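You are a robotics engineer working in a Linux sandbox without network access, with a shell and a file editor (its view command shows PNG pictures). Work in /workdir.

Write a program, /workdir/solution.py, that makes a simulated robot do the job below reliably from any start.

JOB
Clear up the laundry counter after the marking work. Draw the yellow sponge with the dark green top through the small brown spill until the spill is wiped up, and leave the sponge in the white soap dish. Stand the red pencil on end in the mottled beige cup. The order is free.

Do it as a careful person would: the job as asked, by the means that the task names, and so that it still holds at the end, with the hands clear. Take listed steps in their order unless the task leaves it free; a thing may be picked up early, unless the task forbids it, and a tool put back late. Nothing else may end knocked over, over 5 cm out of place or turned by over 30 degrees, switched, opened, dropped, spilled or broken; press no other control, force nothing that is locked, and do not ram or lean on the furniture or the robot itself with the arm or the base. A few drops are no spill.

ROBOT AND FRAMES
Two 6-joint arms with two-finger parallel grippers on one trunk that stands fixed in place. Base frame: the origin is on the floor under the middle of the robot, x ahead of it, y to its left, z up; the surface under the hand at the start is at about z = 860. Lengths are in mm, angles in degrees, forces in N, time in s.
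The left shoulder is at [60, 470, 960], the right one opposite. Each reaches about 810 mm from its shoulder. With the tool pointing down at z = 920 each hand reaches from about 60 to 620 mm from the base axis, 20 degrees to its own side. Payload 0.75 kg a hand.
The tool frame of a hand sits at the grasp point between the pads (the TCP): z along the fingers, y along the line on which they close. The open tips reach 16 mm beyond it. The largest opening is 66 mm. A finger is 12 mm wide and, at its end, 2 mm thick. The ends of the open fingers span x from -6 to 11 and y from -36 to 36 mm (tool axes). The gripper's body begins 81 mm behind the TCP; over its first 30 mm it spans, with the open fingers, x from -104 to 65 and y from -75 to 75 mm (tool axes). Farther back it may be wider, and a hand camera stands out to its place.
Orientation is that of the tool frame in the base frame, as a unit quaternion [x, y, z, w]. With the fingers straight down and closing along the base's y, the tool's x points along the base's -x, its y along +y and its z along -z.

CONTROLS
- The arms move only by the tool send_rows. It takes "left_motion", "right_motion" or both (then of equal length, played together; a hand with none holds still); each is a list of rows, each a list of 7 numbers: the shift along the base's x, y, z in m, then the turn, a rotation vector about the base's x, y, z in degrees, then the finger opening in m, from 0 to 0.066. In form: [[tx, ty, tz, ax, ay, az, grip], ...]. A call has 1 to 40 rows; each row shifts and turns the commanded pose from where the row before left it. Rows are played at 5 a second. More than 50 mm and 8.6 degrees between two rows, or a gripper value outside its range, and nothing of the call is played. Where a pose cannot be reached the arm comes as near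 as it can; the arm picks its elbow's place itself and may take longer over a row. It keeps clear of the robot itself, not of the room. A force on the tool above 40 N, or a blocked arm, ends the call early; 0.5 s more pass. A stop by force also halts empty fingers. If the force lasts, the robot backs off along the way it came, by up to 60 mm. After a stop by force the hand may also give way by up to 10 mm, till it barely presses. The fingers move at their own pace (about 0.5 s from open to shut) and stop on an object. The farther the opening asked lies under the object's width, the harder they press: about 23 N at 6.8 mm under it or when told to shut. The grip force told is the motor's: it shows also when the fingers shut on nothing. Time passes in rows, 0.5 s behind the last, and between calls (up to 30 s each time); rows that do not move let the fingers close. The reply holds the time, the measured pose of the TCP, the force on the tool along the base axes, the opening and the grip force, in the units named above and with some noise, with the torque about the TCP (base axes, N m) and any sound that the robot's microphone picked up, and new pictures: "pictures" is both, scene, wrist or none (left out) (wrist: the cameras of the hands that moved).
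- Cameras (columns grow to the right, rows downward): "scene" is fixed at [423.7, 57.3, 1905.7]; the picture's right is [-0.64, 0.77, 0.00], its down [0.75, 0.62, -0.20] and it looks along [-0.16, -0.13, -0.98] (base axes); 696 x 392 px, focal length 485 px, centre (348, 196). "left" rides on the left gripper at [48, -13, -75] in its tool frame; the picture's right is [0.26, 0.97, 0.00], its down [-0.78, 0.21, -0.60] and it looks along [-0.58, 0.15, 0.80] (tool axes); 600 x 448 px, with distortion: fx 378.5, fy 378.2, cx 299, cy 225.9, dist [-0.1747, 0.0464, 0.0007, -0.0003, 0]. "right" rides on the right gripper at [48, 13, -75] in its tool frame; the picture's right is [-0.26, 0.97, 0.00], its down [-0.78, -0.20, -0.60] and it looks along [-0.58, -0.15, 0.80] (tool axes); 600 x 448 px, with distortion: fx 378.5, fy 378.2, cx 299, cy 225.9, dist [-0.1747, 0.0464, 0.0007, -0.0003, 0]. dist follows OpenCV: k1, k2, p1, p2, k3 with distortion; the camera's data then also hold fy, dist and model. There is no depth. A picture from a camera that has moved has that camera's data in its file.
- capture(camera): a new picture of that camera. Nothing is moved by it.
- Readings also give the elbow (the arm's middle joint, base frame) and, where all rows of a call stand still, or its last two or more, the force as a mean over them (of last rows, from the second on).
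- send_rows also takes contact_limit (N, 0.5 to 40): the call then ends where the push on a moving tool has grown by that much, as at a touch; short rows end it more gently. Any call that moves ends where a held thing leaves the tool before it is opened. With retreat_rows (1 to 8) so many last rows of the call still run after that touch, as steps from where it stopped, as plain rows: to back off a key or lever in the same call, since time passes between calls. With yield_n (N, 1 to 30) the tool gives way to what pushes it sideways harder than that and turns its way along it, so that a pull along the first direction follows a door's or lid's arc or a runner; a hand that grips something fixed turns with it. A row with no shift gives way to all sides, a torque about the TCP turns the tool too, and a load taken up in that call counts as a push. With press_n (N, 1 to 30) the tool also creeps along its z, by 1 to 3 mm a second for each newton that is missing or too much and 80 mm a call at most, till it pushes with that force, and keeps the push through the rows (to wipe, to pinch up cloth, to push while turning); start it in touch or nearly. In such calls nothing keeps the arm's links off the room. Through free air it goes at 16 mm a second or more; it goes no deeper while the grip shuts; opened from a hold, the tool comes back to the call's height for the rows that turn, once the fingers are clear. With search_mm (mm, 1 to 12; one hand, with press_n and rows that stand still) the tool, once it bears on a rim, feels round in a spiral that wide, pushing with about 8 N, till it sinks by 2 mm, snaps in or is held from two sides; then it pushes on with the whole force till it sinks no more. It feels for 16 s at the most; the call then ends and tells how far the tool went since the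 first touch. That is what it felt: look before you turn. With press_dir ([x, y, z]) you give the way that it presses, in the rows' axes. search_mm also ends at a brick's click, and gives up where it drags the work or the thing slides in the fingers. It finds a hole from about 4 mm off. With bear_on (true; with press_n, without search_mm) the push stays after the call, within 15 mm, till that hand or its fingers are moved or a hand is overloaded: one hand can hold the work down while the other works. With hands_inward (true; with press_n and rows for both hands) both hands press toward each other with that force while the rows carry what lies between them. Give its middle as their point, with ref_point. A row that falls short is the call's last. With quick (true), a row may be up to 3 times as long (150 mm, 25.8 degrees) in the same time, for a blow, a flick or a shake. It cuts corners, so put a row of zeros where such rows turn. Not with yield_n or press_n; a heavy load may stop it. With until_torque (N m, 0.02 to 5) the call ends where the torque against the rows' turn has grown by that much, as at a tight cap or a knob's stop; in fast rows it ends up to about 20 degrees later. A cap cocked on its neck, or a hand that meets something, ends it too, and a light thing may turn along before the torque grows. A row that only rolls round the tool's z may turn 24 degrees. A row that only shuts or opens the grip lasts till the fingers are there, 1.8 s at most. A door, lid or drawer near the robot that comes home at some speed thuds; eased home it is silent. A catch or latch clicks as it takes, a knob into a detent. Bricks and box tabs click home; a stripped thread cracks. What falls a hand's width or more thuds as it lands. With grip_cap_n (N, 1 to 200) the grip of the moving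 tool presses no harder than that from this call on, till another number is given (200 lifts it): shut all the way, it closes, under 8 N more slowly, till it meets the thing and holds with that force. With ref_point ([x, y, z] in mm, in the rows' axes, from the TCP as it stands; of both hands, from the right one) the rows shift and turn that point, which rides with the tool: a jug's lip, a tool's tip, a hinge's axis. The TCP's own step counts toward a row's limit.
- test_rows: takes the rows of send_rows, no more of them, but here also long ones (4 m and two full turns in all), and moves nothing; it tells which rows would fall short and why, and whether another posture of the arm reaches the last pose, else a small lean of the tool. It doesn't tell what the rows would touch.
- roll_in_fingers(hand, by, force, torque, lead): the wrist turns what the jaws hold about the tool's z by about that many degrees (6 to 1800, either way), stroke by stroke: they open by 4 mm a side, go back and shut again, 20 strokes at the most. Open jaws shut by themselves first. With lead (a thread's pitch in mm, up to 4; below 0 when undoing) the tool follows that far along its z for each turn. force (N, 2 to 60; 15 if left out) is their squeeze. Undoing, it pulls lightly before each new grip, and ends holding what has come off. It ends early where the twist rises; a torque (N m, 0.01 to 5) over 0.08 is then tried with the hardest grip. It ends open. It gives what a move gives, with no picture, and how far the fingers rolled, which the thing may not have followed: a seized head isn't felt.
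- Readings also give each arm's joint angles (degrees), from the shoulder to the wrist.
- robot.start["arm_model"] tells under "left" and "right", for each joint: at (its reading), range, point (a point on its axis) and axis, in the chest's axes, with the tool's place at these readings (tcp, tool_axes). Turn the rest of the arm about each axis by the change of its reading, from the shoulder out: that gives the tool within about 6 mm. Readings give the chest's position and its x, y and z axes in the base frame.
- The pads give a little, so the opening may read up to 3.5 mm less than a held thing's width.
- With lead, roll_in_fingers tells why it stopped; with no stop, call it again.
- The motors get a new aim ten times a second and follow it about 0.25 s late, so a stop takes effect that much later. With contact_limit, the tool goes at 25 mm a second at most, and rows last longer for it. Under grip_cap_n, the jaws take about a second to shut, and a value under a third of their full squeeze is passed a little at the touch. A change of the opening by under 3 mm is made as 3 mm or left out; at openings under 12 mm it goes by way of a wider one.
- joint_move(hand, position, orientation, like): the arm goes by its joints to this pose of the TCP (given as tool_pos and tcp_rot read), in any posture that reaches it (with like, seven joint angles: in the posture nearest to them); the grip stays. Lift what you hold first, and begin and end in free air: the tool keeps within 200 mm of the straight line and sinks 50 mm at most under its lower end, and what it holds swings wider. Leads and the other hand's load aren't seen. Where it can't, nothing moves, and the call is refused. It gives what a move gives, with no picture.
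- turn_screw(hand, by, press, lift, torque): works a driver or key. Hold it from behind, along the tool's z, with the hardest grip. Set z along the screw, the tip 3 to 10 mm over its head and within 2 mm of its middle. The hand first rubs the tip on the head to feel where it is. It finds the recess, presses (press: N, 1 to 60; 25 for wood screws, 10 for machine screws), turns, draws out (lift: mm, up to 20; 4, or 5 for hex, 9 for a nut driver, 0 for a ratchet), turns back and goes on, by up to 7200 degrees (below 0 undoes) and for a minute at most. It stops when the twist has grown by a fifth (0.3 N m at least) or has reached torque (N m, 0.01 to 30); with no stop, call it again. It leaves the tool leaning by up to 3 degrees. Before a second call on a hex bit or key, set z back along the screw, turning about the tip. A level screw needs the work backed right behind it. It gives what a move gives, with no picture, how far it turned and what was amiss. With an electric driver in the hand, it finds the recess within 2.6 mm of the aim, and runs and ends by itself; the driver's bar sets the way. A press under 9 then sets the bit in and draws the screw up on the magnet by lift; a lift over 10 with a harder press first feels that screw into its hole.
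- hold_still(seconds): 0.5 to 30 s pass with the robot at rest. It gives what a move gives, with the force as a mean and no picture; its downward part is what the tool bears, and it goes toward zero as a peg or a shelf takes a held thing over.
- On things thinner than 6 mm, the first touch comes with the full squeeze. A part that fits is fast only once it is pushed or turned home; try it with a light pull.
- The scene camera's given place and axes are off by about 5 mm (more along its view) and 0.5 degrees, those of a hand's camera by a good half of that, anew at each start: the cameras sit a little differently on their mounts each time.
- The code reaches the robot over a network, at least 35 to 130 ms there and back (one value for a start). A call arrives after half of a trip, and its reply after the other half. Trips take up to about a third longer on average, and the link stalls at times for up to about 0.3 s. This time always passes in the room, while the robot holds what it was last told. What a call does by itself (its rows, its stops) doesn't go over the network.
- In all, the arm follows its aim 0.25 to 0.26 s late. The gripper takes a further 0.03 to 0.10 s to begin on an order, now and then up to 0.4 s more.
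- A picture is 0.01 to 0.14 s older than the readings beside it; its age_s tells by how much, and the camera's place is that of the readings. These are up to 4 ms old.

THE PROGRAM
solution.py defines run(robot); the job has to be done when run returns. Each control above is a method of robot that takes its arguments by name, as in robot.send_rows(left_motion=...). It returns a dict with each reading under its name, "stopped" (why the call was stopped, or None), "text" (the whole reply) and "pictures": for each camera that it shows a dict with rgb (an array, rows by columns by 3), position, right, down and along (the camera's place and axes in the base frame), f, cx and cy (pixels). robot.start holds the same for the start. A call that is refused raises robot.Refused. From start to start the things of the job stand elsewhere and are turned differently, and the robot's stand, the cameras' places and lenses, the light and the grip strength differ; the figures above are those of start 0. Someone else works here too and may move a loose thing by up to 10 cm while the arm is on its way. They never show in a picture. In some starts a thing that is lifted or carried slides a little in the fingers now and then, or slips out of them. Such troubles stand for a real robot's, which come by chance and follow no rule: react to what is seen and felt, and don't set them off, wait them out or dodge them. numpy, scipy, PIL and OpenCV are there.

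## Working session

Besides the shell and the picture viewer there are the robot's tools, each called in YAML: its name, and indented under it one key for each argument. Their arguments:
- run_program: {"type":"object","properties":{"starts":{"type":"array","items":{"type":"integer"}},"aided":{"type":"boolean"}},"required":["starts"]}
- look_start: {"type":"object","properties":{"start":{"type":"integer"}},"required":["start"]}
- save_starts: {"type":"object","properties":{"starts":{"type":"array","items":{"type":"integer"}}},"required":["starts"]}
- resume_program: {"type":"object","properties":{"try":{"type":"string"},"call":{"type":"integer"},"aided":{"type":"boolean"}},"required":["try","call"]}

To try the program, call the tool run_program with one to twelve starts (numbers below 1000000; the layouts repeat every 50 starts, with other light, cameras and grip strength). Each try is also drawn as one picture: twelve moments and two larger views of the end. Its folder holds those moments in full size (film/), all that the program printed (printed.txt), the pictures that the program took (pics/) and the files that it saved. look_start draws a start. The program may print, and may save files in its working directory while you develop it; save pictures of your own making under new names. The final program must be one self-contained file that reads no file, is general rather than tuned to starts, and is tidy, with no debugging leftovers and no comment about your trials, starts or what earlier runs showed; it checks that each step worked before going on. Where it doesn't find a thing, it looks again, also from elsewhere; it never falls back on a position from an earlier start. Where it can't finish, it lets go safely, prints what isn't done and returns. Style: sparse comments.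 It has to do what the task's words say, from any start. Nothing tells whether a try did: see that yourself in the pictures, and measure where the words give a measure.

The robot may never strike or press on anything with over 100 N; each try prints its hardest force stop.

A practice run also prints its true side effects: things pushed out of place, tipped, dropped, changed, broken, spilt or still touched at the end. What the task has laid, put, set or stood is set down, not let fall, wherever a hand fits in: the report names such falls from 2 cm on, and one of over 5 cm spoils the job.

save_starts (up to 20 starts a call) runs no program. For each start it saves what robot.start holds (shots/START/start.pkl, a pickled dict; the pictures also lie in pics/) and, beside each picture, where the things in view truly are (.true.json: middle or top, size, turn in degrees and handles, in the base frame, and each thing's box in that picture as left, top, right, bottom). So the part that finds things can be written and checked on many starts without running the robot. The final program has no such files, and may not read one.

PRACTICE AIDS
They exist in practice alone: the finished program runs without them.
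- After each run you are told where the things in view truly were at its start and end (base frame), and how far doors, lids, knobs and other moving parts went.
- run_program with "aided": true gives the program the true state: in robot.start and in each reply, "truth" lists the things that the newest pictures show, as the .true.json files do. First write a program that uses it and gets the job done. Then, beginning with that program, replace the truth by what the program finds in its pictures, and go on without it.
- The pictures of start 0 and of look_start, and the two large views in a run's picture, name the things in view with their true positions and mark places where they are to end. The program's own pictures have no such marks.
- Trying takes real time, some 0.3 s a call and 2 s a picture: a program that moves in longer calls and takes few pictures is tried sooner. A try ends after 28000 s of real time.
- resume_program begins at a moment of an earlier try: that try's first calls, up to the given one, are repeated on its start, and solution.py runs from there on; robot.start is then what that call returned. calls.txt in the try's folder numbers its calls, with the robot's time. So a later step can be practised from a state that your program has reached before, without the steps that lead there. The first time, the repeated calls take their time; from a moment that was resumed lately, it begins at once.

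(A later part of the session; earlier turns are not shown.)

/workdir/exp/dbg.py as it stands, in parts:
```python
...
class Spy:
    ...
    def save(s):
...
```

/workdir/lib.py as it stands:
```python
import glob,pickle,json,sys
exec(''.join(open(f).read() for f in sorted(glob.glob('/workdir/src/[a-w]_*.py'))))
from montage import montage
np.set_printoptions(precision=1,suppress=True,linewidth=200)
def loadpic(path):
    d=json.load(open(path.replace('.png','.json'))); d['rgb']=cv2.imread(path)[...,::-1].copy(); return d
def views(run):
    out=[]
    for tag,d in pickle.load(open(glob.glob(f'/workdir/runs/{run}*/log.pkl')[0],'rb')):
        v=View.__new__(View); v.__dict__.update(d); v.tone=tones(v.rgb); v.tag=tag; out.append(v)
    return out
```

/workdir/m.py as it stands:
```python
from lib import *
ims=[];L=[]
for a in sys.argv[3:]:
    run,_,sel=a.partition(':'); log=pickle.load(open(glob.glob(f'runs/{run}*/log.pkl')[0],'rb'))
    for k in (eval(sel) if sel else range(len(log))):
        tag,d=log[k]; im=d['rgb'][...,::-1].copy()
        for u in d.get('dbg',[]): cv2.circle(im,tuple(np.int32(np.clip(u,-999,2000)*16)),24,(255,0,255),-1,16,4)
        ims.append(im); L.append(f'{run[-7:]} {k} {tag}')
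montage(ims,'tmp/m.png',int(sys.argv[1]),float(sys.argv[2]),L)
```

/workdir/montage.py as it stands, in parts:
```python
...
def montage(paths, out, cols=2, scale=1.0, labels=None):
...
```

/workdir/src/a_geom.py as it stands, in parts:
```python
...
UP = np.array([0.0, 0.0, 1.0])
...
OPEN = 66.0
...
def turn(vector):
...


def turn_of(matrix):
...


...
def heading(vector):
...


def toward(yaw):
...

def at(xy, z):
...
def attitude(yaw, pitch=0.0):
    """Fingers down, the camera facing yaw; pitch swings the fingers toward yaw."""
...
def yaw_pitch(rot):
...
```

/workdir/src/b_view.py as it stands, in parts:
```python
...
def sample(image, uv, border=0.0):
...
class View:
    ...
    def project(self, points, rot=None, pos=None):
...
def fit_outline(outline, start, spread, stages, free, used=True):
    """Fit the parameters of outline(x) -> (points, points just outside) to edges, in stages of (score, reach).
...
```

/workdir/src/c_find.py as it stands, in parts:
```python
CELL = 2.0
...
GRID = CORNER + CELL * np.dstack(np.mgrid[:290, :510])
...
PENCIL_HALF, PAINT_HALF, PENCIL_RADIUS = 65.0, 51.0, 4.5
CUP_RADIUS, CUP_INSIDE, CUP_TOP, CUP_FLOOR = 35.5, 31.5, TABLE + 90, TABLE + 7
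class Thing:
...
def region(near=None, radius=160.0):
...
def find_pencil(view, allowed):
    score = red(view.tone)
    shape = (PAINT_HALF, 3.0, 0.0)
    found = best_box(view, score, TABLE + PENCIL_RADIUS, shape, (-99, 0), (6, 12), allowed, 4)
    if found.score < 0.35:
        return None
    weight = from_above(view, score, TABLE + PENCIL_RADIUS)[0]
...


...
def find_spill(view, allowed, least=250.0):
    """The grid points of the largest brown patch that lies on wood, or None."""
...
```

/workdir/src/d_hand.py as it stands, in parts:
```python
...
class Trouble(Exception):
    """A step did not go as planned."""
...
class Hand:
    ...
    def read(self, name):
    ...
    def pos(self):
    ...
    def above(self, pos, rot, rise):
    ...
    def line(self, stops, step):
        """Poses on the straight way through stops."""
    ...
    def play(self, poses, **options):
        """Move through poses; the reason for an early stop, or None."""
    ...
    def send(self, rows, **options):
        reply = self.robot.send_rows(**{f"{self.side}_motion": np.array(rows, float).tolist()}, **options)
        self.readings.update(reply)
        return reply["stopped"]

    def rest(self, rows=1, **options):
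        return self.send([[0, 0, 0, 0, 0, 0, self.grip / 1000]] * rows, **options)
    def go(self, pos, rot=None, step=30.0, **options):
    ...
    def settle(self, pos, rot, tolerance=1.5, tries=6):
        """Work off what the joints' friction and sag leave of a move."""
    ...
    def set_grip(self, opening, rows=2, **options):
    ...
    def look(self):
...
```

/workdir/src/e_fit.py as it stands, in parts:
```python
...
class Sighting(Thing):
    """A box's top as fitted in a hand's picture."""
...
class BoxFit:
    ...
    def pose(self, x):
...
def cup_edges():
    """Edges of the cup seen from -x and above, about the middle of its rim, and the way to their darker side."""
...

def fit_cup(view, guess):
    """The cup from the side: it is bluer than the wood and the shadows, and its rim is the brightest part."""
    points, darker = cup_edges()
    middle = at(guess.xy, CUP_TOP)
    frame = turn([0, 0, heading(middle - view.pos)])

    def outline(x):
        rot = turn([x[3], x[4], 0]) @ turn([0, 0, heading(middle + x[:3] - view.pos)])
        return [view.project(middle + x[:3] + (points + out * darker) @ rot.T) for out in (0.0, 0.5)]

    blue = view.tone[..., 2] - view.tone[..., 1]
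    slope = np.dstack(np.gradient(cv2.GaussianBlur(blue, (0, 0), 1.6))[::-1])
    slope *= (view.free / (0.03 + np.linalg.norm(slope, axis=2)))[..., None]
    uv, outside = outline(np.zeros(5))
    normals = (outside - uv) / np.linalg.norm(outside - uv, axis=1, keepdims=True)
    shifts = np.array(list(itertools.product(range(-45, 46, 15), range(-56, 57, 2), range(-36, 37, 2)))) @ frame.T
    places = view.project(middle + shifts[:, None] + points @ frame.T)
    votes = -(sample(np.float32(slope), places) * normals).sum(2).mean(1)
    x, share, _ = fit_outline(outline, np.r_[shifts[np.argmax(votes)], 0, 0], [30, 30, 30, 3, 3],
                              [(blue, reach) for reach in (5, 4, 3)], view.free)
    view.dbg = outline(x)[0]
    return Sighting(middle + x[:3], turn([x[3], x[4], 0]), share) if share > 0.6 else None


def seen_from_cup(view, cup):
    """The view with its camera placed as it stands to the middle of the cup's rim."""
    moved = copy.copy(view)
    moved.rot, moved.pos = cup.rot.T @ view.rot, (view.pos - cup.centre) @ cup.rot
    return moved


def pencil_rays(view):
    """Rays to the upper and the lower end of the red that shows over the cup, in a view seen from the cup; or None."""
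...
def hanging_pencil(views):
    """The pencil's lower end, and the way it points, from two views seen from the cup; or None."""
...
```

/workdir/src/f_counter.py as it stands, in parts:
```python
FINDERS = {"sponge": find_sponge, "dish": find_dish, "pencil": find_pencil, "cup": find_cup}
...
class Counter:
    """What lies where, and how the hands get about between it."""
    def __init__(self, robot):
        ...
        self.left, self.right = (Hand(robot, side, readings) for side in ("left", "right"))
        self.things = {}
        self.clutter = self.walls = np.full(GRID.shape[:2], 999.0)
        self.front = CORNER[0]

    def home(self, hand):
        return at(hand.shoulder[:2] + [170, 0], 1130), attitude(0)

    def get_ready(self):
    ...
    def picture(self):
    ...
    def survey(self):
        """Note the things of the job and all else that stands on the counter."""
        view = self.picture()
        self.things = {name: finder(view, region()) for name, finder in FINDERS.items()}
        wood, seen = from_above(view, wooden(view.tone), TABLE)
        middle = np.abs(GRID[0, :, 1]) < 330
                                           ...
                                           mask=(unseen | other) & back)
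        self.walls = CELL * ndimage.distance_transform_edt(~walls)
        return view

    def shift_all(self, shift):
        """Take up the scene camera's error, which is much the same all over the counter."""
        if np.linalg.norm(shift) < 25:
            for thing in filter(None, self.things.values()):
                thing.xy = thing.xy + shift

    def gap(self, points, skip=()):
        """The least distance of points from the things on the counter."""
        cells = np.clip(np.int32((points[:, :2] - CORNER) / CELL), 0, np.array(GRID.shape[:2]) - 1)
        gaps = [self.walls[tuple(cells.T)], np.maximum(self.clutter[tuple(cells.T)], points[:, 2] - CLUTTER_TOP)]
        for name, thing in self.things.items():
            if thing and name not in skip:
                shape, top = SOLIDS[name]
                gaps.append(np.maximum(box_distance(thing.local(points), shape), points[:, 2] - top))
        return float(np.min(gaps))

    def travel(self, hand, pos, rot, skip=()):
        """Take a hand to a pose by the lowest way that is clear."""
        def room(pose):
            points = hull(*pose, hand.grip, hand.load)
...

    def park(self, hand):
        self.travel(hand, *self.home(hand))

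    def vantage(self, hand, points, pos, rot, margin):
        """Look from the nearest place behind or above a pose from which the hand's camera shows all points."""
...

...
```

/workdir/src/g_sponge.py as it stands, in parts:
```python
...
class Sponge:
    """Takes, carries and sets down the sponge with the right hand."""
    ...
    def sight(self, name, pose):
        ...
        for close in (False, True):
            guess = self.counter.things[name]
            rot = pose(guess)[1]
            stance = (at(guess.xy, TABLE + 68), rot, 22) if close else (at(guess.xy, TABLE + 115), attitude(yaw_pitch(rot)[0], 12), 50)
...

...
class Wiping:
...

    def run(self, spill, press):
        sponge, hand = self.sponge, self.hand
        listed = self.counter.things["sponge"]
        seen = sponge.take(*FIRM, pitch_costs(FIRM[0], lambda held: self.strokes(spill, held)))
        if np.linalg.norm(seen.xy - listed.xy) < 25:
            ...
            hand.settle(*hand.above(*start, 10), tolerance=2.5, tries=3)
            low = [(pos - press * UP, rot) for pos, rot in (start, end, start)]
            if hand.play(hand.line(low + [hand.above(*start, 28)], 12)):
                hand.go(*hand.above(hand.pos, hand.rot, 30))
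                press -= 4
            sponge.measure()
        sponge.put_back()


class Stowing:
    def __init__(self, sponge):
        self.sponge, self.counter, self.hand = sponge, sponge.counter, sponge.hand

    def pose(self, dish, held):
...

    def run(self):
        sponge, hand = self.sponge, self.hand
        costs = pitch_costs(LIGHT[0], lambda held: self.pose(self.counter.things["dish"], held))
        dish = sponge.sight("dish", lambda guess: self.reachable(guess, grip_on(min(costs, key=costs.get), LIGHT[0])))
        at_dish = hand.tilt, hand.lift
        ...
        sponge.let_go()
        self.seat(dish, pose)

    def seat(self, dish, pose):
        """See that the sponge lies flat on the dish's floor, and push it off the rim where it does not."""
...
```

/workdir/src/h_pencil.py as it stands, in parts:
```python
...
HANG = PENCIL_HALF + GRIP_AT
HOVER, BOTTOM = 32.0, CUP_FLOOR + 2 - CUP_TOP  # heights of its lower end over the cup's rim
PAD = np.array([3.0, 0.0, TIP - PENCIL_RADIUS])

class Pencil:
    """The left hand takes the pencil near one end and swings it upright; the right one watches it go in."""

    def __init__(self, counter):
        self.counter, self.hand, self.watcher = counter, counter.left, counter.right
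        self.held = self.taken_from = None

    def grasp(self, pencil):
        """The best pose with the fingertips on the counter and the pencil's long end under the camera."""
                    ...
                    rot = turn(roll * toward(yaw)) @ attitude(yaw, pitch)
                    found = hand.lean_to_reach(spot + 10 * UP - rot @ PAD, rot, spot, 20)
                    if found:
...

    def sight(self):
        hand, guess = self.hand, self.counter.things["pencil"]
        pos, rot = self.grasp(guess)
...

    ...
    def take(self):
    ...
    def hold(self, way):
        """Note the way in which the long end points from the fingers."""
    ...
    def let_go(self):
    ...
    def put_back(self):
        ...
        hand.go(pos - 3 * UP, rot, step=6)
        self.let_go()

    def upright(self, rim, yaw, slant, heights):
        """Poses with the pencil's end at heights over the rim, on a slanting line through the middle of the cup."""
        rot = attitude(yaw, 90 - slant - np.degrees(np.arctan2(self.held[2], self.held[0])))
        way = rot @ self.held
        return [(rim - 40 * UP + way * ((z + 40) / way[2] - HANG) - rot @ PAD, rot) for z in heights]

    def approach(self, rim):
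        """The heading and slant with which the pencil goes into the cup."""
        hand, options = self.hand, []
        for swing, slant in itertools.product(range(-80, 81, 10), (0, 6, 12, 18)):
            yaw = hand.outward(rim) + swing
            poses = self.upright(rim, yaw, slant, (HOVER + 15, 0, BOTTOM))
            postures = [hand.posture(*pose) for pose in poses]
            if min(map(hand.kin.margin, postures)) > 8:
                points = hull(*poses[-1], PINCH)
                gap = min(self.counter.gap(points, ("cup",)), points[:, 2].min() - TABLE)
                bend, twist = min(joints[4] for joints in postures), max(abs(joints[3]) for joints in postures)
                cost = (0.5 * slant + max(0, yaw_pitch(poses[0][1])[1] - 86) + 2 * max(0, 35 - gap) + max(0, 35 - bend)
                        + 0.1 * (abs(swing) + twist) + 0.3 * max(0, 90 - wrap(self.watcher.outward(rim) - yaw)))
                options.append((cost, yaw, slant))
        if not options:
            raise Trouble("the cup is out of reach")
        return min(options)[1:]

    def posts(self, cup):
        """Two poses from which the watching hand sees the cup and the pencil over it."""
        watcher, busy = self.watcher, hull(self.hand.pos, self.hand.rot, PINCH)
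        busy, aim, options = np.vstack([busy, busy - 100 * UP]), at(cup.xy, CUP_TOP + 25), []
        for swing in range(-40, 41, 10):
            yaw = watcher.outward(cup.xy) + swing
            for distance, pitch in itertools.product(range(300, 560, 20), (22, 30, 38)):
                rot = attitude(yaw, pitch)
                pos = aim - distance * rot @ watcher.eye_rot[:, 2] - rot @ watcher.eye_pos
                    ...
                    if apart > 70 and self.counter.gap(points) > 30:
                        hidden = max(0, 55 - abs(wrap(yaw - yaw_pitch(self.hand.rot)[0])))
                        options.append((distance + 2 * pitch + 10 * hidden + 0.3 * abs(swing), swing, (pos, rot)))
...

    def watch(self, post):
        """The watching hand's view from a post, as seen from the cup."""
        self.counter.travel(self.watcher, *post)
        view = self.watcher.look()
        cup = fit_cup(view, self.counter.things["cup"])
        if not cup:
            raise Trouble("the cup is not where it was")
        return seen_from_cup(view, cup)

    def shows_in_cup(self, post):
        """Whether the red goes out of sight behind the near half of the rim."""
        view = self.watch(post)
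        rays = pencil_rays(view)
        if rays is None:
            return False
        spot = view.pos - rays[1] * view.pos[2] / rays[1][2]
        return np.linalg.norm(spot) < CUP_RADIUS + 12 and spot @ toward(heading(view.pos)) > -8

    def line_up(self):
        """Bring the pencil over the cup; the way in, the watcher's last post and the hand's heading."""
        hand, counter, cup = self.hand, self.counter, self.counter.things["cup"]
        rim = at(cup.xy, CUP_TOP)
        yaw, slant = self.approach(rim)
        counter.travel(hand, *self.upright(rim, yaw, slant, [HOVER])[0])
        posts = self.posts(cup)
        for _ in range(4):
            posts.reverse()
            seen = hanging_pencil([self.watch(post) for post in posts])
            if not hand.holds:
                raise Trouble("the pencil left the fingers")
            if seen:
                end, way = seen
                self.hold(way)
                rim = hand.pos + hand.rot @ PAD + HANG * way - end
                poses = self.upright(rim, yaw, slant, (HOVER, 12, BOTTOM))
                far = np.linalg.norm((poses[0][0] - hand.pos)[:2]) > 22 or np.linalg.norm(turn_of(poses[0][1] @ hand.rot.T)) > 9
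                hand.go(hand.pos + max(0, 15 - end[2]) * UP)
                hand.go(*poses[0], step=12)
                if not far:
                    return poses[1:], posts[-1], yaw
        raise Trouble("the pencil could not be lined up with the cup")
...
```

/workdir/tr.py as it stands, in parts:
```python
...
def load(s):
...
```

View /workdir/tmp/m.png

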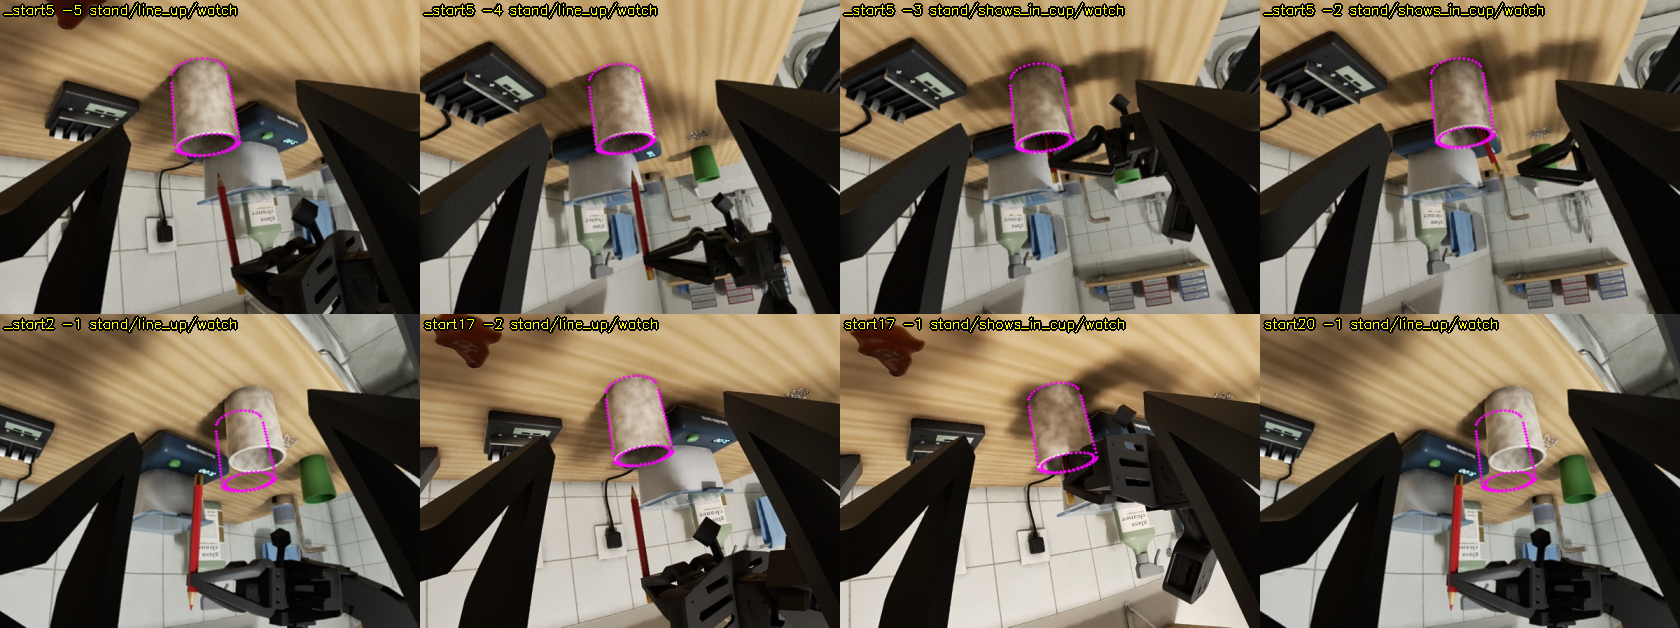

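```bash
cd /workdir && sed -i "s#glob.glob(f'runs/{run}\*/log.pkl')\[0\]#sorted(glob.glob(f'runs/{run}*/log.pkl'))[0]#" m.py && sed -i "s#glob.glob(f'/workdir/runs/{run}\*/log.pkl')\[0\]#sorted(glob.glob(f'/workdir/runs/{run}*/log.pkl'))[0]#" lib.py && python3 - <<'E'
p='/workdir/src/e_fit.py'; s=open(p).read()
a=s.index('def fit_cup'); b=s.index('def seen_from_cup')
s=s[:a]+'''def fit_cup(view, guess):
    """The cup from the side: it is bluer than the wood and the shadows, and its rim is the brightest part."""
    points, darker = cup_edges()
    middle = at(guess.xy, CUP_TOP)

    def outline(x):
        rot = turn([x[3], x[4], 0]) @ turn([0, 0, heading(middle + x[:3] - view.pos)])
        return [view.project(middle + x[:3] + (points + out * darker) @ rot.T) for out in (0.0, 0.5)]

    blue = view.tone[..., 2] - view.tone[..., 1]
    slope = np.dstack(np.gradient(cv2.GaussianBlur(blue, (0, 0), 1.6))[::-1])
    slope = np.float32(slope * (view.free / (0.02 + np.linalg.norm(slope, axis=2)))[..., None])
    uv, outside = outline(np.zeros(5))
    normals = (outside - uv) / np.linalg.norm(outside - uv, axis=1, keepdims=True)
    distance, best = np.linalg.norm((middle - view.pos)[:2]), (0, None)
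    places = np.array([(distance + farther, 0, CUP_TOP + higher - view.pos[2])
                       for farther in range(-112, 113, 16) for higher in range(-36, 37, 2)])
    for aside in range(-120, 121, 2):
        frame = turn([0, 0, heading(middle - view.pos) + np.degrees(aside / distance)])
        votes = -(sample(slope, view.project(view.pos + (places[:, None] + points) @ frame.T)) * normals).sum(2).mean(1)
        best = max(best, (votes.max(), view.pos + frame @ places[np.argmax(votes)] - middle), key=first)
    view.votes = best[0]
    x, share, _ = fit_outline(outline, np.r_[best[1], 0, 0], [30, 30, 30, 3, 3],
                              [(blue, reach) for reach in (5, 4, 3)], view.free)
    view.dbg = outline(x)[0]
    return Sighting(middle + x[:3], turn([x[3], x[4], 0]), share) if share > 0.0 else None


'''+s[b:]
open(p,'w').write(s)
E
cat > u3.py <<'E'
from lib import *
import time,re
ims=[]
for run in sys.argv[1:]:
    V=[v for v in views(run)[5:] if getattr(v,'side','')=='right']; o=run
    for v in V:
        c=V[0].pos+V[0].rot[:,2]*(V[0].pos[2]-975)/-V[0].rot[2,2]; t0=time.time()
        f=fit_cup(v,Thing(c)); a=v.votes; t=time.time()-t0
        im=v.rgb[...,::-1].copy()
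        for u in v.dbg: cv2.circle(im,tuple(np.int32(u*16)),12,(255,0,255),-1,16,4)
        u=v.dbg.mean(0).astype(int); ims.append(im[max(u[1]-100,0):max(u[1]-100,0)+200,u[0]-90:u[0]+90])
        cv2.fillConvexPoly(v.free,cv2.convexHull(np.int32(v.dbg)),0); v.free=cv2.erode(v.free,np.ones((9,9)))
        g=fit_cup(v,Thing(c)); o+=f" | {a:.2f} {f.score:.2f} / {v.votes:.2f} {g.score if g else 0:.2f}"
    print(o,round(t,1))
montage(ims,'tmp/m.png',9,1.0,['']*99)
E
python3 u3.py 020_start5 020_start2 020_start17 020_start20 019_start16 019_start19 019_start3
```

```text
020_start5 | 0.48 0.72 / 0.19 0.39 | 0.47 0.87 / 0.21 0.21 | 0.44 0.64 / 0.19 0.25 | 0.49 0.79 / 0.18 0.41 | 0.41 0.62 / 0.26 0.35 | 0.45 0.78 / 0.24 0.48 0.7
020_start2 | 0.48 0.60 / 0.25 0.36 | 0.48 0.69 / 0.24 0.34 0.7
020_start17 | 0.50 0.85 / 0.17 0.15 | 0.48 0.80 / 0.15 0.20 | 0.44 0.65 / 0.24 0.46 0.8
020_start20 | 0.47 0.76 / 0.21 0.30 | 0.48 0.81 / 0.18 0.27 0.7
019_start16 | 0.45 0.66 / 0.23 0.32 | 0.43 0.76 / 0.23 0.29 0.7
019_start19 | 0.44 0.84 / 0.19 0.37 | 0.49 0.79 / 0.22 0.40 0.7
019_start3 | 0.55 0.81 / 0.16 0.25 | 0.60 0.84 / 0.22 0.40 0.7
```

View /workdir/tmp/m.png

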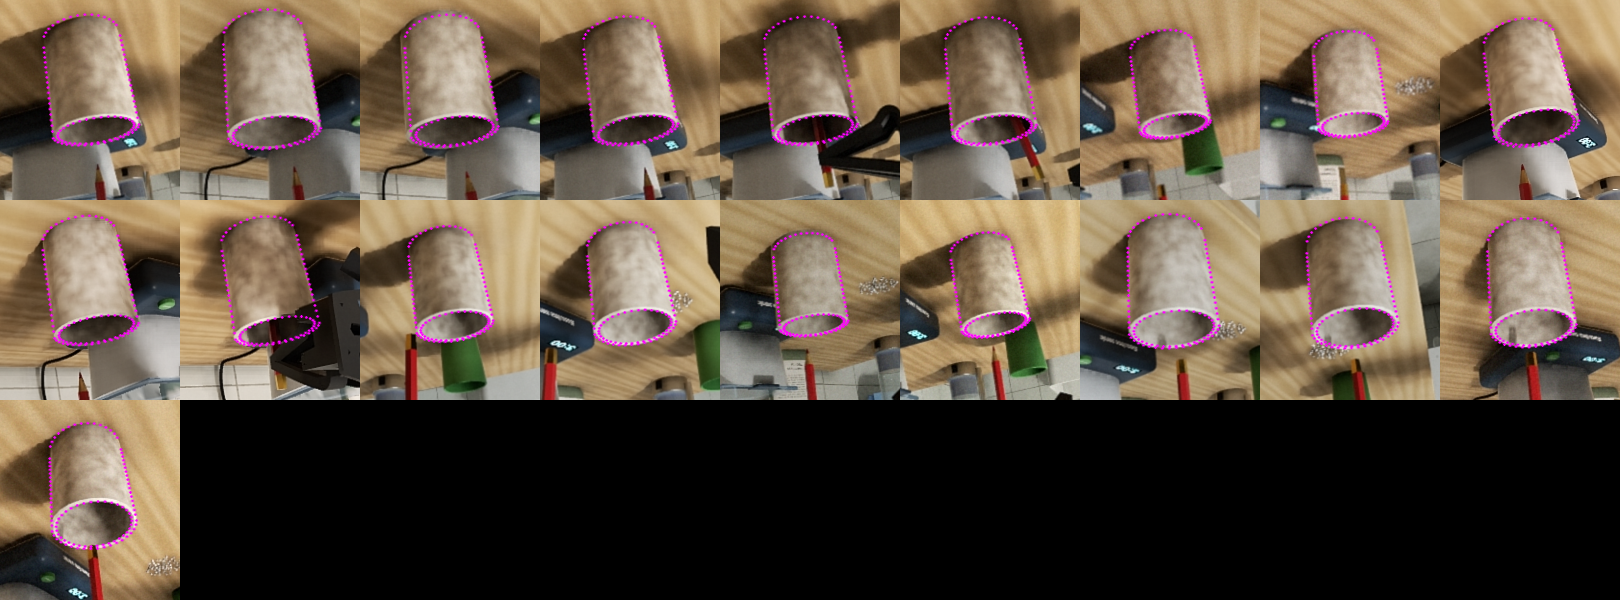

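```bash
cd /workdir && python3 - <<'E'
p='/workdir/src/e_fit.py'; s=open(p).read()
s=s.replace("    view.votes = best[0]\n","    if best[0] < 0.32:\n        return None\n").replace("for reach in (5, 4, 3)], view.free)","for reach in (7, 5, 4, 3)], view.free)").replace("share) if share > 0.0 else None","share) if share > 0.45 else None")
open(p,'w').write(s)

p='/workdir/src/h_pencil.py'; s=open(p).read()
s=s.replace("self.held = self.taken_from = None\n","self.held = self.taken_from = None\n        self.stood = False\n",1)
s=s.replace("rot, spot, 20)","rot, spot, 32)")
s=s.replace("hand, guess = self.hand, self.counter.things[\"pencil\"]","hand, guess = self.hand, self.counter.find(\"pencil\")")
s=s.replace("hidden = max(0, 55 -","hidden = max(0, 65 -")
a=s.index('    def watch(self')
s=s[:a]+'''    def watch(self, post):
        """The watching hand's view from a post, and the cup in it."""
        self.counter.travel(self.watcher, *post)
        view, guess = self.watcher.look(), self.counter.things["cup"]
        cup = fit_cup(view, guess)
        if not cup or np.linalg.norm(cup.xy - guess.xy) > 45:
            raise Trouble("the cup is not where it was")
        return view, cup

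    def line_up(self):
        """Bring the pencil over the cup; the way in, and the cup as the watching hand sees it."""
        hand, counter, cup = self.hand, self.counter, self.counter.find("cup")
        rim = at(cup.xy, CUP_TOP)
        yaw, slant = self.approach(rim)
        counter.travel(hand, *self.upright(rim, yaw, slant, [HOVER])[0])
        posts = self.posts(cup)
        for _ in range(4):
            sights = [self.watch(post) for post in posts]
            seen = hanging_pencil([seen_from_cup(*sight) for sight in sights])
            if not hand.holds:
                raise Trouble("the pencil left the fingers")
            if seen:
                end, way = seen
                self.hold(way)
                rim = hand.pos + hand.rot @ PAD + HANG * way - end
                over, *way_in = self.upright(rim, yaw, slant, (HOVER, 12, BOTTOM))
                near = np.linalg.norm((over[0] - hand.pos)[:2]) < 24 and np.linalg.norm(turn_of(over[1] @ hand.rot.T)) < 9
                hand.play(hand.line([(hand.pos + max(0, 15 - end[2]) * UP, hand.rot), over], 12))
                if near:
                    return way_in, sights[-1][1]
        raise Trouble("the pencil could not be lined up with the cup")

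    def run(self):
        hand = self.hand
        if not hand.load:
            self.take()
        (mouth, bottom), cup = self.line_up()
        hand.settle(*mouth, tolerance=2.5, tries=3)
        if hand.go(*bottom, step=7) or not pencil_in_cup(self.watcher.look(), cup):
            hand.go(*hand.above(*mouth, 25), step=12)
            raise Trouble("the pencil did not go into the cup")
        hand.settle(*bottom, tolerance=2.5, tries=2)
        self.let_go()
        hand.go(*hand.above(hand.pos - 55 * toward(yaw_pitch(hand.rot)[0]), hand.rot, 25), step=10)
        self.stood = pencil_in_cup(self.watcher.look(), cup)

    def done(self):
        pencil, cup = self.counter.things["pencil"], self.counter.find("cup")
        if self.hand.load or pencil and (not self.taken_from or np.linalg.norm(pencil.xy - cup.xy) > 80):
            self.stood = False
        elif not self.stood:
            self.stood = pencil_in_cup(*self.watch(self.posts(cup)[1]))
            self.counter.park(self.watcher)
        return self.stood

    def recover(self, last):
        if self.hand.load and self.hand.holds:
            if not last:
                return
            self.put_back()
        self.let_go()
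        self.counter.withdraw(self.hand)
'''
s=s.replace('''it go in."""

''','''it go in."""
    task = "standing the pencil in the cup"

''',1).replace("class Pencil:","class Standing:")
open(p,'w').write(s)

p='/workdir/src/e_fit.py'; s=open(p).read()
s+='''

def pencil_in_cup(view, cup):
    """Whether the red goes out of sight behind the near half of the cup's rim."""
    view = seen_from_cup(view, cup)
    rays = pencil_rays(view)
    if rays is None:
        return False
    spot = view.pos - rays[1] * view.pos[2] / rays[1][2]
    return np.linalg.norm(spot) < CUP_RADIUS + 12 and spot @ toward(heading(view.pos)) > -8
'''
open(p,'w').write(s)

p='/workdir/src/c_find.py'; s=open(p).read()
s=s.replace('''    shape = (PAINT_HALF, 3.0, 0.0)
''','''    shape, allowed = (PAINT_HALF, 3.0, 0.0), allowed & (GRID[..., 1] > GRID[..., 0] - 650)
''')
open(p,'w').write(s)

p='/workdir/src/f_counter.py'; s=open(p).read()
s=s.replace('''        return at(hand.shoulder[:2] + [170, 0], 1130), attitude(0)
''','''        """Out of the scene camera's way; over the counter with a load."""
        x, z = (self.front + 110, 1030) if hand.load else (hand.shoulder[0] + 170, 1130)
        return np.array([x, hand.shoulder[1], z]), attitude(0)
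''')
s=s.replace('''        view = self.picture()
        self.things = {name: finder(view, region()) for name, finder in FINDERS.items()}
''','''        for hand in (self.right, self.left):
            if np.linalg.norm(hand.pos - self.home(hand)[0]) > 20:
                self.park(hand)
        self.view = self.picture()
        self.things = {name: finder(self.view, region()) for name, finder in FINDERS.items()}
        if not self.left.load and not self.right.load:
            self.map_clutter(self.view)

    def map_clutter(self, view):
''')
s=s.replace('''        self.walls = CELL * ndimage.distance_transform_edt(~walls)
        return view
''','''        self.walls = CELL * ndimage.distance_transform_edt(~walls)

    def search(self, finder):
        """Look once more from above, and then along the counter with the free hands."""
        found = finder(self.picture(), region())
        for hand in (self.right, self.left):
            if found is None and not hand.load:
                for y in (350, 210, 70):
                    pos = np.array([self.front - 10, np.copysign(y, hand.shoulder[1]), 1060])
                    self.travel(hand, *hand.above(pos, attitude(0, 4), 0))
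                    found = finder(hand.look(), region())
                    if found is not None:
                        break
                self.park(hand)
        return found

    def find(self, name):
        self.things[name] = self.things[name] or self.search(FINDERS[name])
        if not self.things[name]:
            raise Trouble(f"the {name} is nowhere to be seen")
        return self.things[name]
''')
s=s.replace("        self.things = {}\n","        self.things, self.view = {}, None\n")
s=s.replace('''    def vantage(''','''    def withdraw(self, hand):
        """Take an empty hand up from whatever it is near."""
        if hand.pos[2] < CUP_TOP + 50:
            hand.go(*hand.above(hand.pos, hand.rot, 45), step=10)
        hand.set_grip(OPEN)

    def vantage(''')
s=s.replace('''    def park(self, hand):
''','''    def park(self, hand):
        hand.grip = hand.grip if hand.load else OPEN
''')
open(p,'w').write(s)

p='/workdir/src/g_sponge.py'; s=open(p).read()
s=s.replace("            guess = self.counter.things[name]\n","            guess = self.counter.find(name)\n")
s=s.replace('''        self.let_go()


class Wiping:
    def __init__(self, sponge):
        self.sponge, self.counter, self.hand = sponge, sponge.counter, sponge.hand
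''','''        self.let_go()

    def recover(self):
        if self.held and self.hand.holds:
            self.put_back()
        else:
            self.held, self.hand.load = None, []
            self.hand.set_grip(OPEN)
            self.counter.withdraw(self.hand)


class SpongeChore:
    def __init__(self, sponge):
        self.sponge, self.counter, self.hand = sponge, sponge.counter, sponge.hand

    def recover(self, last):
        self.sponge.recover()


class Wiping(SpongeChore):
    task = "wiping up the spill"
    spill, press = None, 9.0

    def done(self):
        view = self.counter.view
        if self.spill is None:
            self.spill = find_spill(view, region())
            if self.spill is None:
                self.spill = self.counter.search(find_spill)
            if self.spill is None:
                raise Trouble("the spill is nowhere to be seen")
            return False
        return is_clean(view, self.spill)
''')
s=s.replace('''    def run(self, spill, press):
        sponge, hand = self.sponge, self.hand
        listed = self.counter.things["sponge"]
''','''    def run(self):
        sponge, hand, spill = self.sponge, self.hand, self.spill
        listed = self.counter.find("sponge")
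''')
s=s.replace("pos - press * UP","pos - self.press * UP").replace("                press -= 4\n","                self.press -= 4\n")
s=s.replace('''        sponge.put_back()


class Stowing:
    def __init__(self, sponge):
        self.sponge, self.counter, self.hand = sponge, sponge.counter, sponge.hand
''','''        self.press = min(self.press + 3, 15)
        sponge.put_back()


class Stowing(SpongeChore):
    task = "leaving the sponge in the soap dish"
    seated = False

    def done(self):
        self.seated = self.seated and not self.counter.things["dish"] and bool(self.counter.things["sponge"])
        return self.seated
''')
s=s.replace('''self.pose(self.counter.things["dish"], held))''','''self.pose(self.counter.find("dish"), held))''')
s=s.replace("        self.seat(dish, pose)\n","        self.seat(dish, pose)\n        self.seated = True\n")
open(p,'w').write(s)
p='/workdir/src/c_find.py'; s=open(p).read()
s+='''

def is_clean(view, spill):
    return find_spill(view, region(spill.mean(0), 80), 60) is None
'''
open(p,'w').write(s)
E
cat > src/w_run.py <<'E'


def attempt(step, *arguments):
    """The step's result, or None where it ran into trouble."""
    try:
        return step(*arguments) or False
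    except Trouble as trouble:
        print(f"Trouble: {trouble}.")


def see_to(chore, tries=5):
    """Work at a chore till a fresh look at the counter shows it done."""
    for left in range(tries, -1, -1):
        if attempt(chore.counter.survey) is None:
            continue
        done = attempt(chore.done)
        if done or not left:
            return bool(done)
        if done is not None and attempt(chore.run) is None:
            attempt(chore.recover, left == 1)
    return False


def run(robot):
    counter = Counter(robot)
    attempt(counter.get_ready)
    sponge = Sponge(counter)
    for chore in (Wiping(sponge), Stowing(sponge), Standing(counter)):
        if not see_to(chore):
            print(f"Not done: {chore.task}.")
E
python3 - <<'E'
p='/workdir/src/d_hand.py'; s=open(p).read()
s=s.replace('''        reply = self.robot.send_rows(**{f"{self.side}_motion": np.array(rows, float).tolist()}, **options)
''','''        try:
            reply = self.robot.send_rows(**{f"{self.side}_motion": np.array(rows, float).tolist()}, **options)
        except self.robot.Refused as refusal:
            raise Trouble(f"a move was refused ({refusal})") from refusal
''')
open(p,'w').write(s)
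E
cat > exp/e13.py <<'E'


def run(robot):
    robot=Spy(robot)
    try:
        C=Counter(robot); C.get_ready(); C.survey(); S=Sponge(C); W=Wiping(S); W.done()
        for press in (-2,1,4,9):
            W.press=press; W.run(); C.survey(); print(press,W.done())
    finally: robot.save()
E
./build.sh exp/dbg.py exp/e13.py
```

```text
1606 solution.py
```

run_program:
  starts: [24,9]

```text
start 24: the program crashed; ended at 100 s after 66 calls; force stops 8, the hardest at 40 N; side effects: bath sponge is still touched; picture: runs/021_start24/film.png
truly, at the start (base frame, mm): sponge middle [386.0, -20.0, 876.0]; soap dish middle [667.0, -138.0, 868.0], turned -26.0 degrees; eye pencil middle [404.0, 133.0, 864.0], turned 148.0 degrees; brush cup middle [410.0, 253.0, 905.0], turned -22.0 degrees; ultrasonic cleaner start button middle [571.0, 320.0, 909.0], slid to -0.0 (shut 0.0, open 4.0); ultrasonic cleaner lid middle [658.0, 360.0, 984.0], turned to -0.0 degrees (shut 0.0, open 105.0)
truly, at the end (base frame, mm): sponge middle [581.0, -9.0, 906.0]; soap dish middle [667.0, -138.0, 868.0], turned -26.0 degrees; eye pencil middle [404.0, 133.0, 864.0], turned 148.0 degrees; brush cup middle [410.0, 253.0, 905.0], turned -22.0 degrees; battery charger middle [700.0, 100.0, 875.0], turned -90.0 degrees; battery charger spring contact middle [739.0, 89.0, 886.0], slid to -0.0 (shut 0.0, open 4.0); battery charger spring contact middle [739.0, 110.0, 886.0], slid to -0.0 (shut 0.0, open 4.0); battery charger spring contact middle [739.0, 131.0, 886.0], slid to -0.0 (shut 0.0, open 4.0); hand vacuum middle [800.0, -209.0, 936.0], turned -90.0 degrees; battery charger cord middle [870.0, 135.0, 891.0]; ultrasonic cleaner start button middle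 [571.0, 320.0, 909.0], slid to -0.0 (shut 0.0, open 4.0); mixing cup middle [470.0, 600.0, 903.0], turned -90.0 degrees; ultrasonic cleaner middle [642.0, 360.0, 920.0], turned -90.0 degrees; ultrasonic cleaner lid middle [658.0, 360.0, 984.0], turned to -0.0 degrees (shut 0.0, open 105.0); battery charger plug middle [938.0, 140.0, 1020.0], turned -90.0 degrees; green wiping cloth middle [462.0, -422.0, 863.0], its own corners [[363.0, -318.0, 863.0], [357.0, -516.0, 863.0], [556.0, -522.0, 864.0], [562.0, -325.0, 865.0]], 100% lying open
truly, parts that move: ultrasonic cleaner start button slides from 0 (shut) to 4 (open) mm: -0 at the start, -0 to -0 on the way, -0 at the end; ultrasonic cleaner lid turns from 0 (shut) to 105 (open) degrees: -0 at the start, -0 to -0 on the way, -0 at the end; towel warmer door turns from 0 (shut) to 110 (open) degrees: 0 at the start, 0 to 0 on the way, 0 at the end; battery charger spring contact slides from 0 (shut) to 4 (open) mm: -0 at the start, -0 to -0 on the way, -0 at the end; cleaning cupboard right door turns from 0 (shut) to 100 (open) degrees: 0 at the start, 0 to 0 on the way, 0 at the end
   !! 26 [] stopped in row 3 (right hand): the force on the tool passed its limit at 40 N (the readings are from after the
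   !! 27 [] stopped in row 2 (right hand): the force on the tool passed its limit at 40 N (the readings are from after the
   !! 30 [] stopped in row 1 (right hand): the force on the tool passed its limit at 40 N (the readings are from after the
   !! 32 [] stopped in row 1 (right hand): the force on the tool passed its limit at 40 N (the readings are from after the
   !! 33 [] stopped in row 5 (right hand): the force on the tool passed its limit at 40 N (the readings are from after the
   !! 34 [] stopped in row 2 (right hand): the force on the tool passed its limit at 40 N (the readings are from after the
-2 False
   !! 63 [] stopped in row 4 (right hand): the force on the tool passed its limit at 40 N (the readings are from after the
   !! 66 [] stopped in row 2 (right hand): the force on the tool passed its limit at 40 N (the readings are from after the
Traceback (most recent call last):
  File "solution.py", line 1605, in run
    W.press=press; W.run(); C.survey(); print(press,W.done())
                   ~~~~~^^
  File "solution.py", line 1244, in run
    self.counter.travel(hand, *hand.above(*start, 25))
    ~~~~~~~~~~~~~~~~~~~^^^^^^^^^^^^^^^^^^^^^^^^^^^^^^^
  File "solution.py", line 979, in travel
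    raise Trouble("the arm was stopped on its way")
<run_path>.Trouble: the arm was stopped on its way

start 9: the program crashed; ended at 213 s after 124 calls; force stops 16, the hardest at 40 N; side effects: bath sponge is still touched; picture: runs/021_start9/film.png
truly, at the start (base frame, mm): sponge middle [384.0, -139.0, 876.0]; soap dish middle [604.0, -171.0, 868.0], turned 60.0 degrees; eye pencil middle [325.0, 64.0, 864.0], turned -4.0 degrees; brush cup middle [334.0, 213.0, 905.0], turned 112.0 degrees; green wiping cloth middle [412.0, -372.0, 863.0], its own corners [[313.0, -268.0, 863.0], [307.0, -466.0, 863.0], [506.0, -472.0, 864.0], [512.0, -275.0, 865.0]], 100% lying open
truly, at the end (base frame, mm): sponge middle [536.0, 40.0, 905.0]; soap dish middle [604.0, -171.0, 868.0], turned 60.0 degrees; eye pencil middle [325.0, 64.0, 864.0], turned -4.0 degrees; brush cup middle [334.0, 213.0, 905.0], turned 112.0 degrees; battery charger middle [650.0, 150.0, 875.0], turned -90.0 degrees; battery charger spring contact middle [689.0, 118.0, 886.0], slid to -0.0 (shut 0.0, open 4.0); battery charger spring contact middle [689.0, 160.0, 886.0], slid to -0.0 (shut 0.0, open 4.0); battery charger spring contact middle [689.0, 181.0, 886.0], slid to -0.0 (shut 0.0, open 4.0); hand vacuum middle [750.0, -159.0, 936.0], turned -90.0 degrees; battery charger cord middle [820.0, 185.0, 891.0]; ultrasonic cleaner start button middle [521.0, 370.0, 909.0], slid to -0.0 (shut 0.0, open 4.0); mixing cup middle [420.0, 650.0, 903.0], turned -90.0 degrees; ultrasonic cleaner middle [592.0, 410.0, 920.0], turned -90.0 degrees; ultrasonic cleaner lid middle [608.0, 410.0, 984.0], turned to -0.0 degrees (shut 0.0, open 105.0); battery charger plug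 middle [888.0, 190.0, 1020.0], turned -90.0 degrees; green wiping cloth middle [412.0, -372.0, 863.0], its own corners [[313.0, -268.0, 863.0], [307.0, -466.0, 863.0], [506.0, -472.0, 864.0], [512.0, -275.0, 865.0]], 100% lying open
truly, parts that move: ultrasonic cleaner lid turns from 0 (shut) to 105 (open) degrees: -0 at the start, -0 to -0 on the way, -0 at the end; ultrasonic cleaner start button slides from 0 (shut) to 4 (open) mm: -0 at the start, -0 to -0 on the way, -0 at the end; towel warmer door turns from 0 (shut) to 110 (open) degrees: 0 at the start, 0 to 0 on the way, 0 at the end; hand vacuum power button slides from 0 (shut) to 2 (open) mm: -0 at the start, -0 to -0 on the way, -0 at the end; battery charger spring contact slides from 0 (shut) to 4 (open) mm: -0 at the start, -0 to -0 on the way, -0 at the end; cleaning cupboard right door turns from 0 (shut) to 100 (open) degrees: 0 at the start, 0 to 0 on the way, 0 at the end
 force on the tool passed its limit at 40 N (the readings are from after the
   !! 32 [] stopped in row 8 (right hand): the force on the tool passed its limit at 40 N (the readings are from after the
   !! 33 [] stopped in row 2 (right hand): the force on the tool passed its limit at 40 N (the readings are from after the
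-2 True
   !! 57 [] stopped in row 6 (right hand): the force on the tool passed its limit at 40 N (the readings are from after the
   !! 58 [] stopped in row 2 (right hand): the force on the tool passed its limit at 40 N (the readings are from after the
   !! 62 [] stopped in row 24 (right hand): the force on the tool passed its limit at 40 N (the readings are from after th
   !! 63 [] stopped in row 2 (right hand): the force on the tool passed its limit at 40 N (the readings are from after the
1 True
   !! 88 [] stopped in row 27 (right hand): the force on the tool passed its limit at 40 N (the readings are from after th
   !! 89 [] stopped in row 3 (right hand): the force on the tool passed its limit at 40 N (the readings are from after the
   !! 92 [] stopped in row 1 (right hand): the force on the tool passed its limit at 40 N (the readings are from after the
   !! 95 [] stopped in row 5 (right hand): the force on the tool passed its limit at 40 N (the readings are from after the
   !! 96 [] stopped in row 2 (right hand): the force on the tool passed its limit at 40 N (the readings are from after the
4 True
   !! 120 [] stopped in row 1 (right hand): the force on the tool passed its limit at 40 N (the readings are from after the
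   !! 121 [] stopped in row 1 (right hand): the force on the tool passed its limit at 40 N (the readings are from after the
   !! 124 [] stopped in row 2 (right hand): the force on the tool passed its limit at 40 N (the readings are from after the
Traceback (most recent call last):
  File "solution.py", line 1605, in run
    W.press=press; W.run(); C.survey(); print(press,W.done())
                   ~~~~~^^
  File "solution.py", line 1244, in run
    self.counter.travel(hand, *hand.above(*start, 25))
    ~~~~~~~~~~~~~~~~~~~^^^^^^^^^^^^^^^^^^^^^^^^^^^^^^^
  File "solution.py", line 979, in travel
    raise Trouble("the arm was stopped on its way")
<run_path>.Trouble: the arm was stopped on its way
```

```bash
cd /workdir && cat > k2.py <<'E'
from lib import *
st,calls=pickle.load(open(f'runs/{sys.argv[1]}/calls.pkl','rb')); side=sys.argv[4] if len(sys.argv)>4 else 'right'
sh=np.array([60,-470 if side=='right' else 470,960])
for i,(n,k,r) in list(enumerate(calls,1))[int(sys.argv[2]):int(sys.argv[3])]:
    if side+'_tool_pos' not in r: continue
    R=Rotation.from_quat(r[side+'_tcp_rot']).as_matrix(); p=np.array(r[side+'_tool_pos'])
    print(i,len(k.get(side+'_motion',[])),p.round(),'w%.0f'%np.linalg.norm(p-200*R[:,2]-sh),np.array(r[side+'_joint angles'])[[0,1,3,4,5,6]].round(),'tip%.0f'%(p+R@[8,0,16])[2],np.array(r[side+'_ft_force']).round(),(r['stopped'] or '')[8:20])
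E
python3 k2.py 021_start24 22 37; python3 k2.py 021_start9 52 66; python3 - <<'E'
import pickle
st,calls=pickle.load(open('/workdir/runs/021_start24/calls.pkl','rb')); print(calls[25][2]['stopped'])
E
```

```text
23 1 [397. -17. 914.] w484 [ 50.  27.  85.  16.  40. -32.] tip896 [ -1.  -0. -10.] 
24 7 [565. -17. 912.] w595 [41. 56. 33.  5. 62. -8.] tip894 [-28. -23.  -4.] 
25 1 [570. -17. 902.] w595 [40. 57. 33.  5. 61. -9.] tip884 [-8. -5.  3.] 
26 26 [567. -14. 893.] w592 [41. 57. 35.  5. 59. -8.] tip875 [3. 2. 1.] in row 3 (ri
27 2 [569. -12. 920.] w589 [41. 53. 38.  5. 56. -8.] tip903 [-15. -14.  -1.] in row 2 (ri
28 1 [568. -12. 919.] w589 [41. 53. 38.  5. 56. -8.] tip901 [-19. -16.  -1.] 
29 1 [577.  -8. 919.] w597 [40. 57. 31.  6. 59. -9.] tip901 [-28. -23.  -4.] 
30 1 [580.  -7. 909.] w595 [ 40.  57.  33.   7.  56. -10.] tip891 [9. 8. 3.] in row 1 (ri
31 1 [579.  -8. 908.] w594 [ 40.  57.  33.   7.  56. -10.] tip890 [24. 19. -1.] 
32 1 [578.  -9. 903.] w593 [ 40.  56.  35.   7.  55. -10.] tip886 [17. 14.  4.] in row 1 (ri
33 25 [561.   7. 898.] w592 [42. 56. 36.  5. 54. -7.] tip880 [7. 6. 2.] in row 5 (ri
34 2 [561.   7. 916.] w588 [42. 53. 39.  6. 52. -8.] tip898 [-26. -25.  -3.] in row 2 (ri
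35 1 [561.   7. 916.] w588 [42. 53. 39.  6. 52. -8.] tip899 [-26. -22.  -3.] 
36 7 [400. -13. 930.] w499 [ 49.  28.  80.  18.  46. -31.] tip912 [15. 17. -2.] 
37 5 [395. -18. 892.] w488 [ 49.  30.  84.  20.  42. -34.] tip874 [2. 4. 7.] 
53 1 [ 388. -163.  915.] w376 [ 50.   8. 114. -31.  32.  56.] tip897 [ -1.   0. -10.] 
54 1 [ 388. -163.  916.] w377 [ 50.   8. 114. -30.  33.  56.] tip898 [ -0.   0. -10.] 
55 11 [529.  35. 914.] w580 [ 44.  51.  44.  14.  48. -11.] tip897 [-25. -22.  -2.] 
56 1 [530.  38. 908.] w592 [ 44.  56.  36.  11.  55. -10.] tip890 [-26. -26.  -3.] 
57 27 [517.  48. 899.] w588 [46. 55. 39. 10. 52. -7.] tip881 [ 0.  1. -0.] in row 6 (ri
58 2 [517.  48. 913.] w586 [46. 53. 41. 11. 51. -8.] tip895 [-24. -26.  -3.] in row 2 (ri
59 1 [518.  49. 912.] w586 [46. 53. 40. 11. 51. -8.] tip895 [-25. -26.  -4.] 
60 1 [528.  54. 924.] w586 [46. 53. 40. 11. 47. -9.] tip907 [26. 29. -0.] 
61 1 [527.  52. 909.] w582 [ 46.  53.  44.  12.  44. -10.] tip892 [16. 16.  4.] 
62 24 [530.  51. 922.] w588 [46. 54. 38. 11. 49. -8.] tip905 [-8. -9.  0.] in row 24 (r
63 2 [529.  52. 939.] w586 [46. 52. 41. 11. 48. -9.] tip922 [-17. -15.  -1.] in row 2 (ri
64 1 [529.  52. 939.] w586 [46. 52. 41. 11. 48. -9.] tip922 [-14. -16.  -0.] 
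65 12 [ 397. -161.  942.] w383 [ 48.   6. 113. -25.  32.  53.] tip924 [12. 12. -3.] 
66 6 [ 391. -163.  898.] w364 [ 48.  10. 117. -28.  24.  57.] tip880 [1. 3. 8.] 
stopped in row 3 (right hand): the force on the tool passed its limit at 40 N (the readings are from after the stop); the commanded pose is now the measured one
```

```bash
cd /workdir && cat > q2.py <<'E'
from lib import *
import os,collections
B=collections.defaultdict(list); S=[]
for run in sorted(os.listdir('runs')):
    if not os.path.exists(f'runs/{run}/calls.pkl'): continue
    st,calls=pickle.load(open(f'runs/{run}/calls.pkl','rb'))
    for n,k,r in calls:
        for side in('left','right'):
            if side+'_motion' in k:
                R=Rotation.from_quat(r[side+'_tcp_rot']).as_matrix(); p=np.array(r[side+'_tool_pos'])
                w=np.linalg.norm(p-200*R[:,2]-[60,-470 if side=='right' else 470,960]); f=np.linalg.norm(r[side+'_ft_force'])
                stop='passed its limit' in str(r['stopped']); B[int(w//10)*10].append((f,stop,run))
for w in sorted(B):
    if w>=470:
        f=np.array([b[0] for b in B[w]]); print(w,len(f),len({b[2] for b in B[w]}),np.percentile(f,[50,90,100]),'stops',sum(b[1] for b in B[w]),sorted({b[2] for b in B[w] if b[1]}))
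E
python3 q2.py
```

```text
470 153 32 [16.3 19.  21.8] stops 0 []
480 109 27 [15.1 18.9 24.1] stops 0 []
490 40 15 [10.1 18.  22.6] stops 0 []
500 40 8 [14.6 20.8 23.4] stops 0 []
510 32 6 [ 9.  18.4 20.6] stops 0 []
520 36 6 [ 8.9 24.7 25.8] stops 0 []
530 29 7 [ 8.8 24.2 28.6] stops 0 []
540 65 14 [18.6 26.7 29.1] stops 0 []
550 129 17 [10.4 28.  30. ] stops 0 []
560 31 12 [25.3 29.4 30.3] stops 0 []
570 103 16 [23.2 31.5 38.7] stops 0 []
580 171 23 [19.6 34.9 39.3] stops 20 ['016_start24', '021_start24', '021_start9']
590 88 19 [22.9 33.3 37.3] stops 6 ['016_start24', '021_start24']
```

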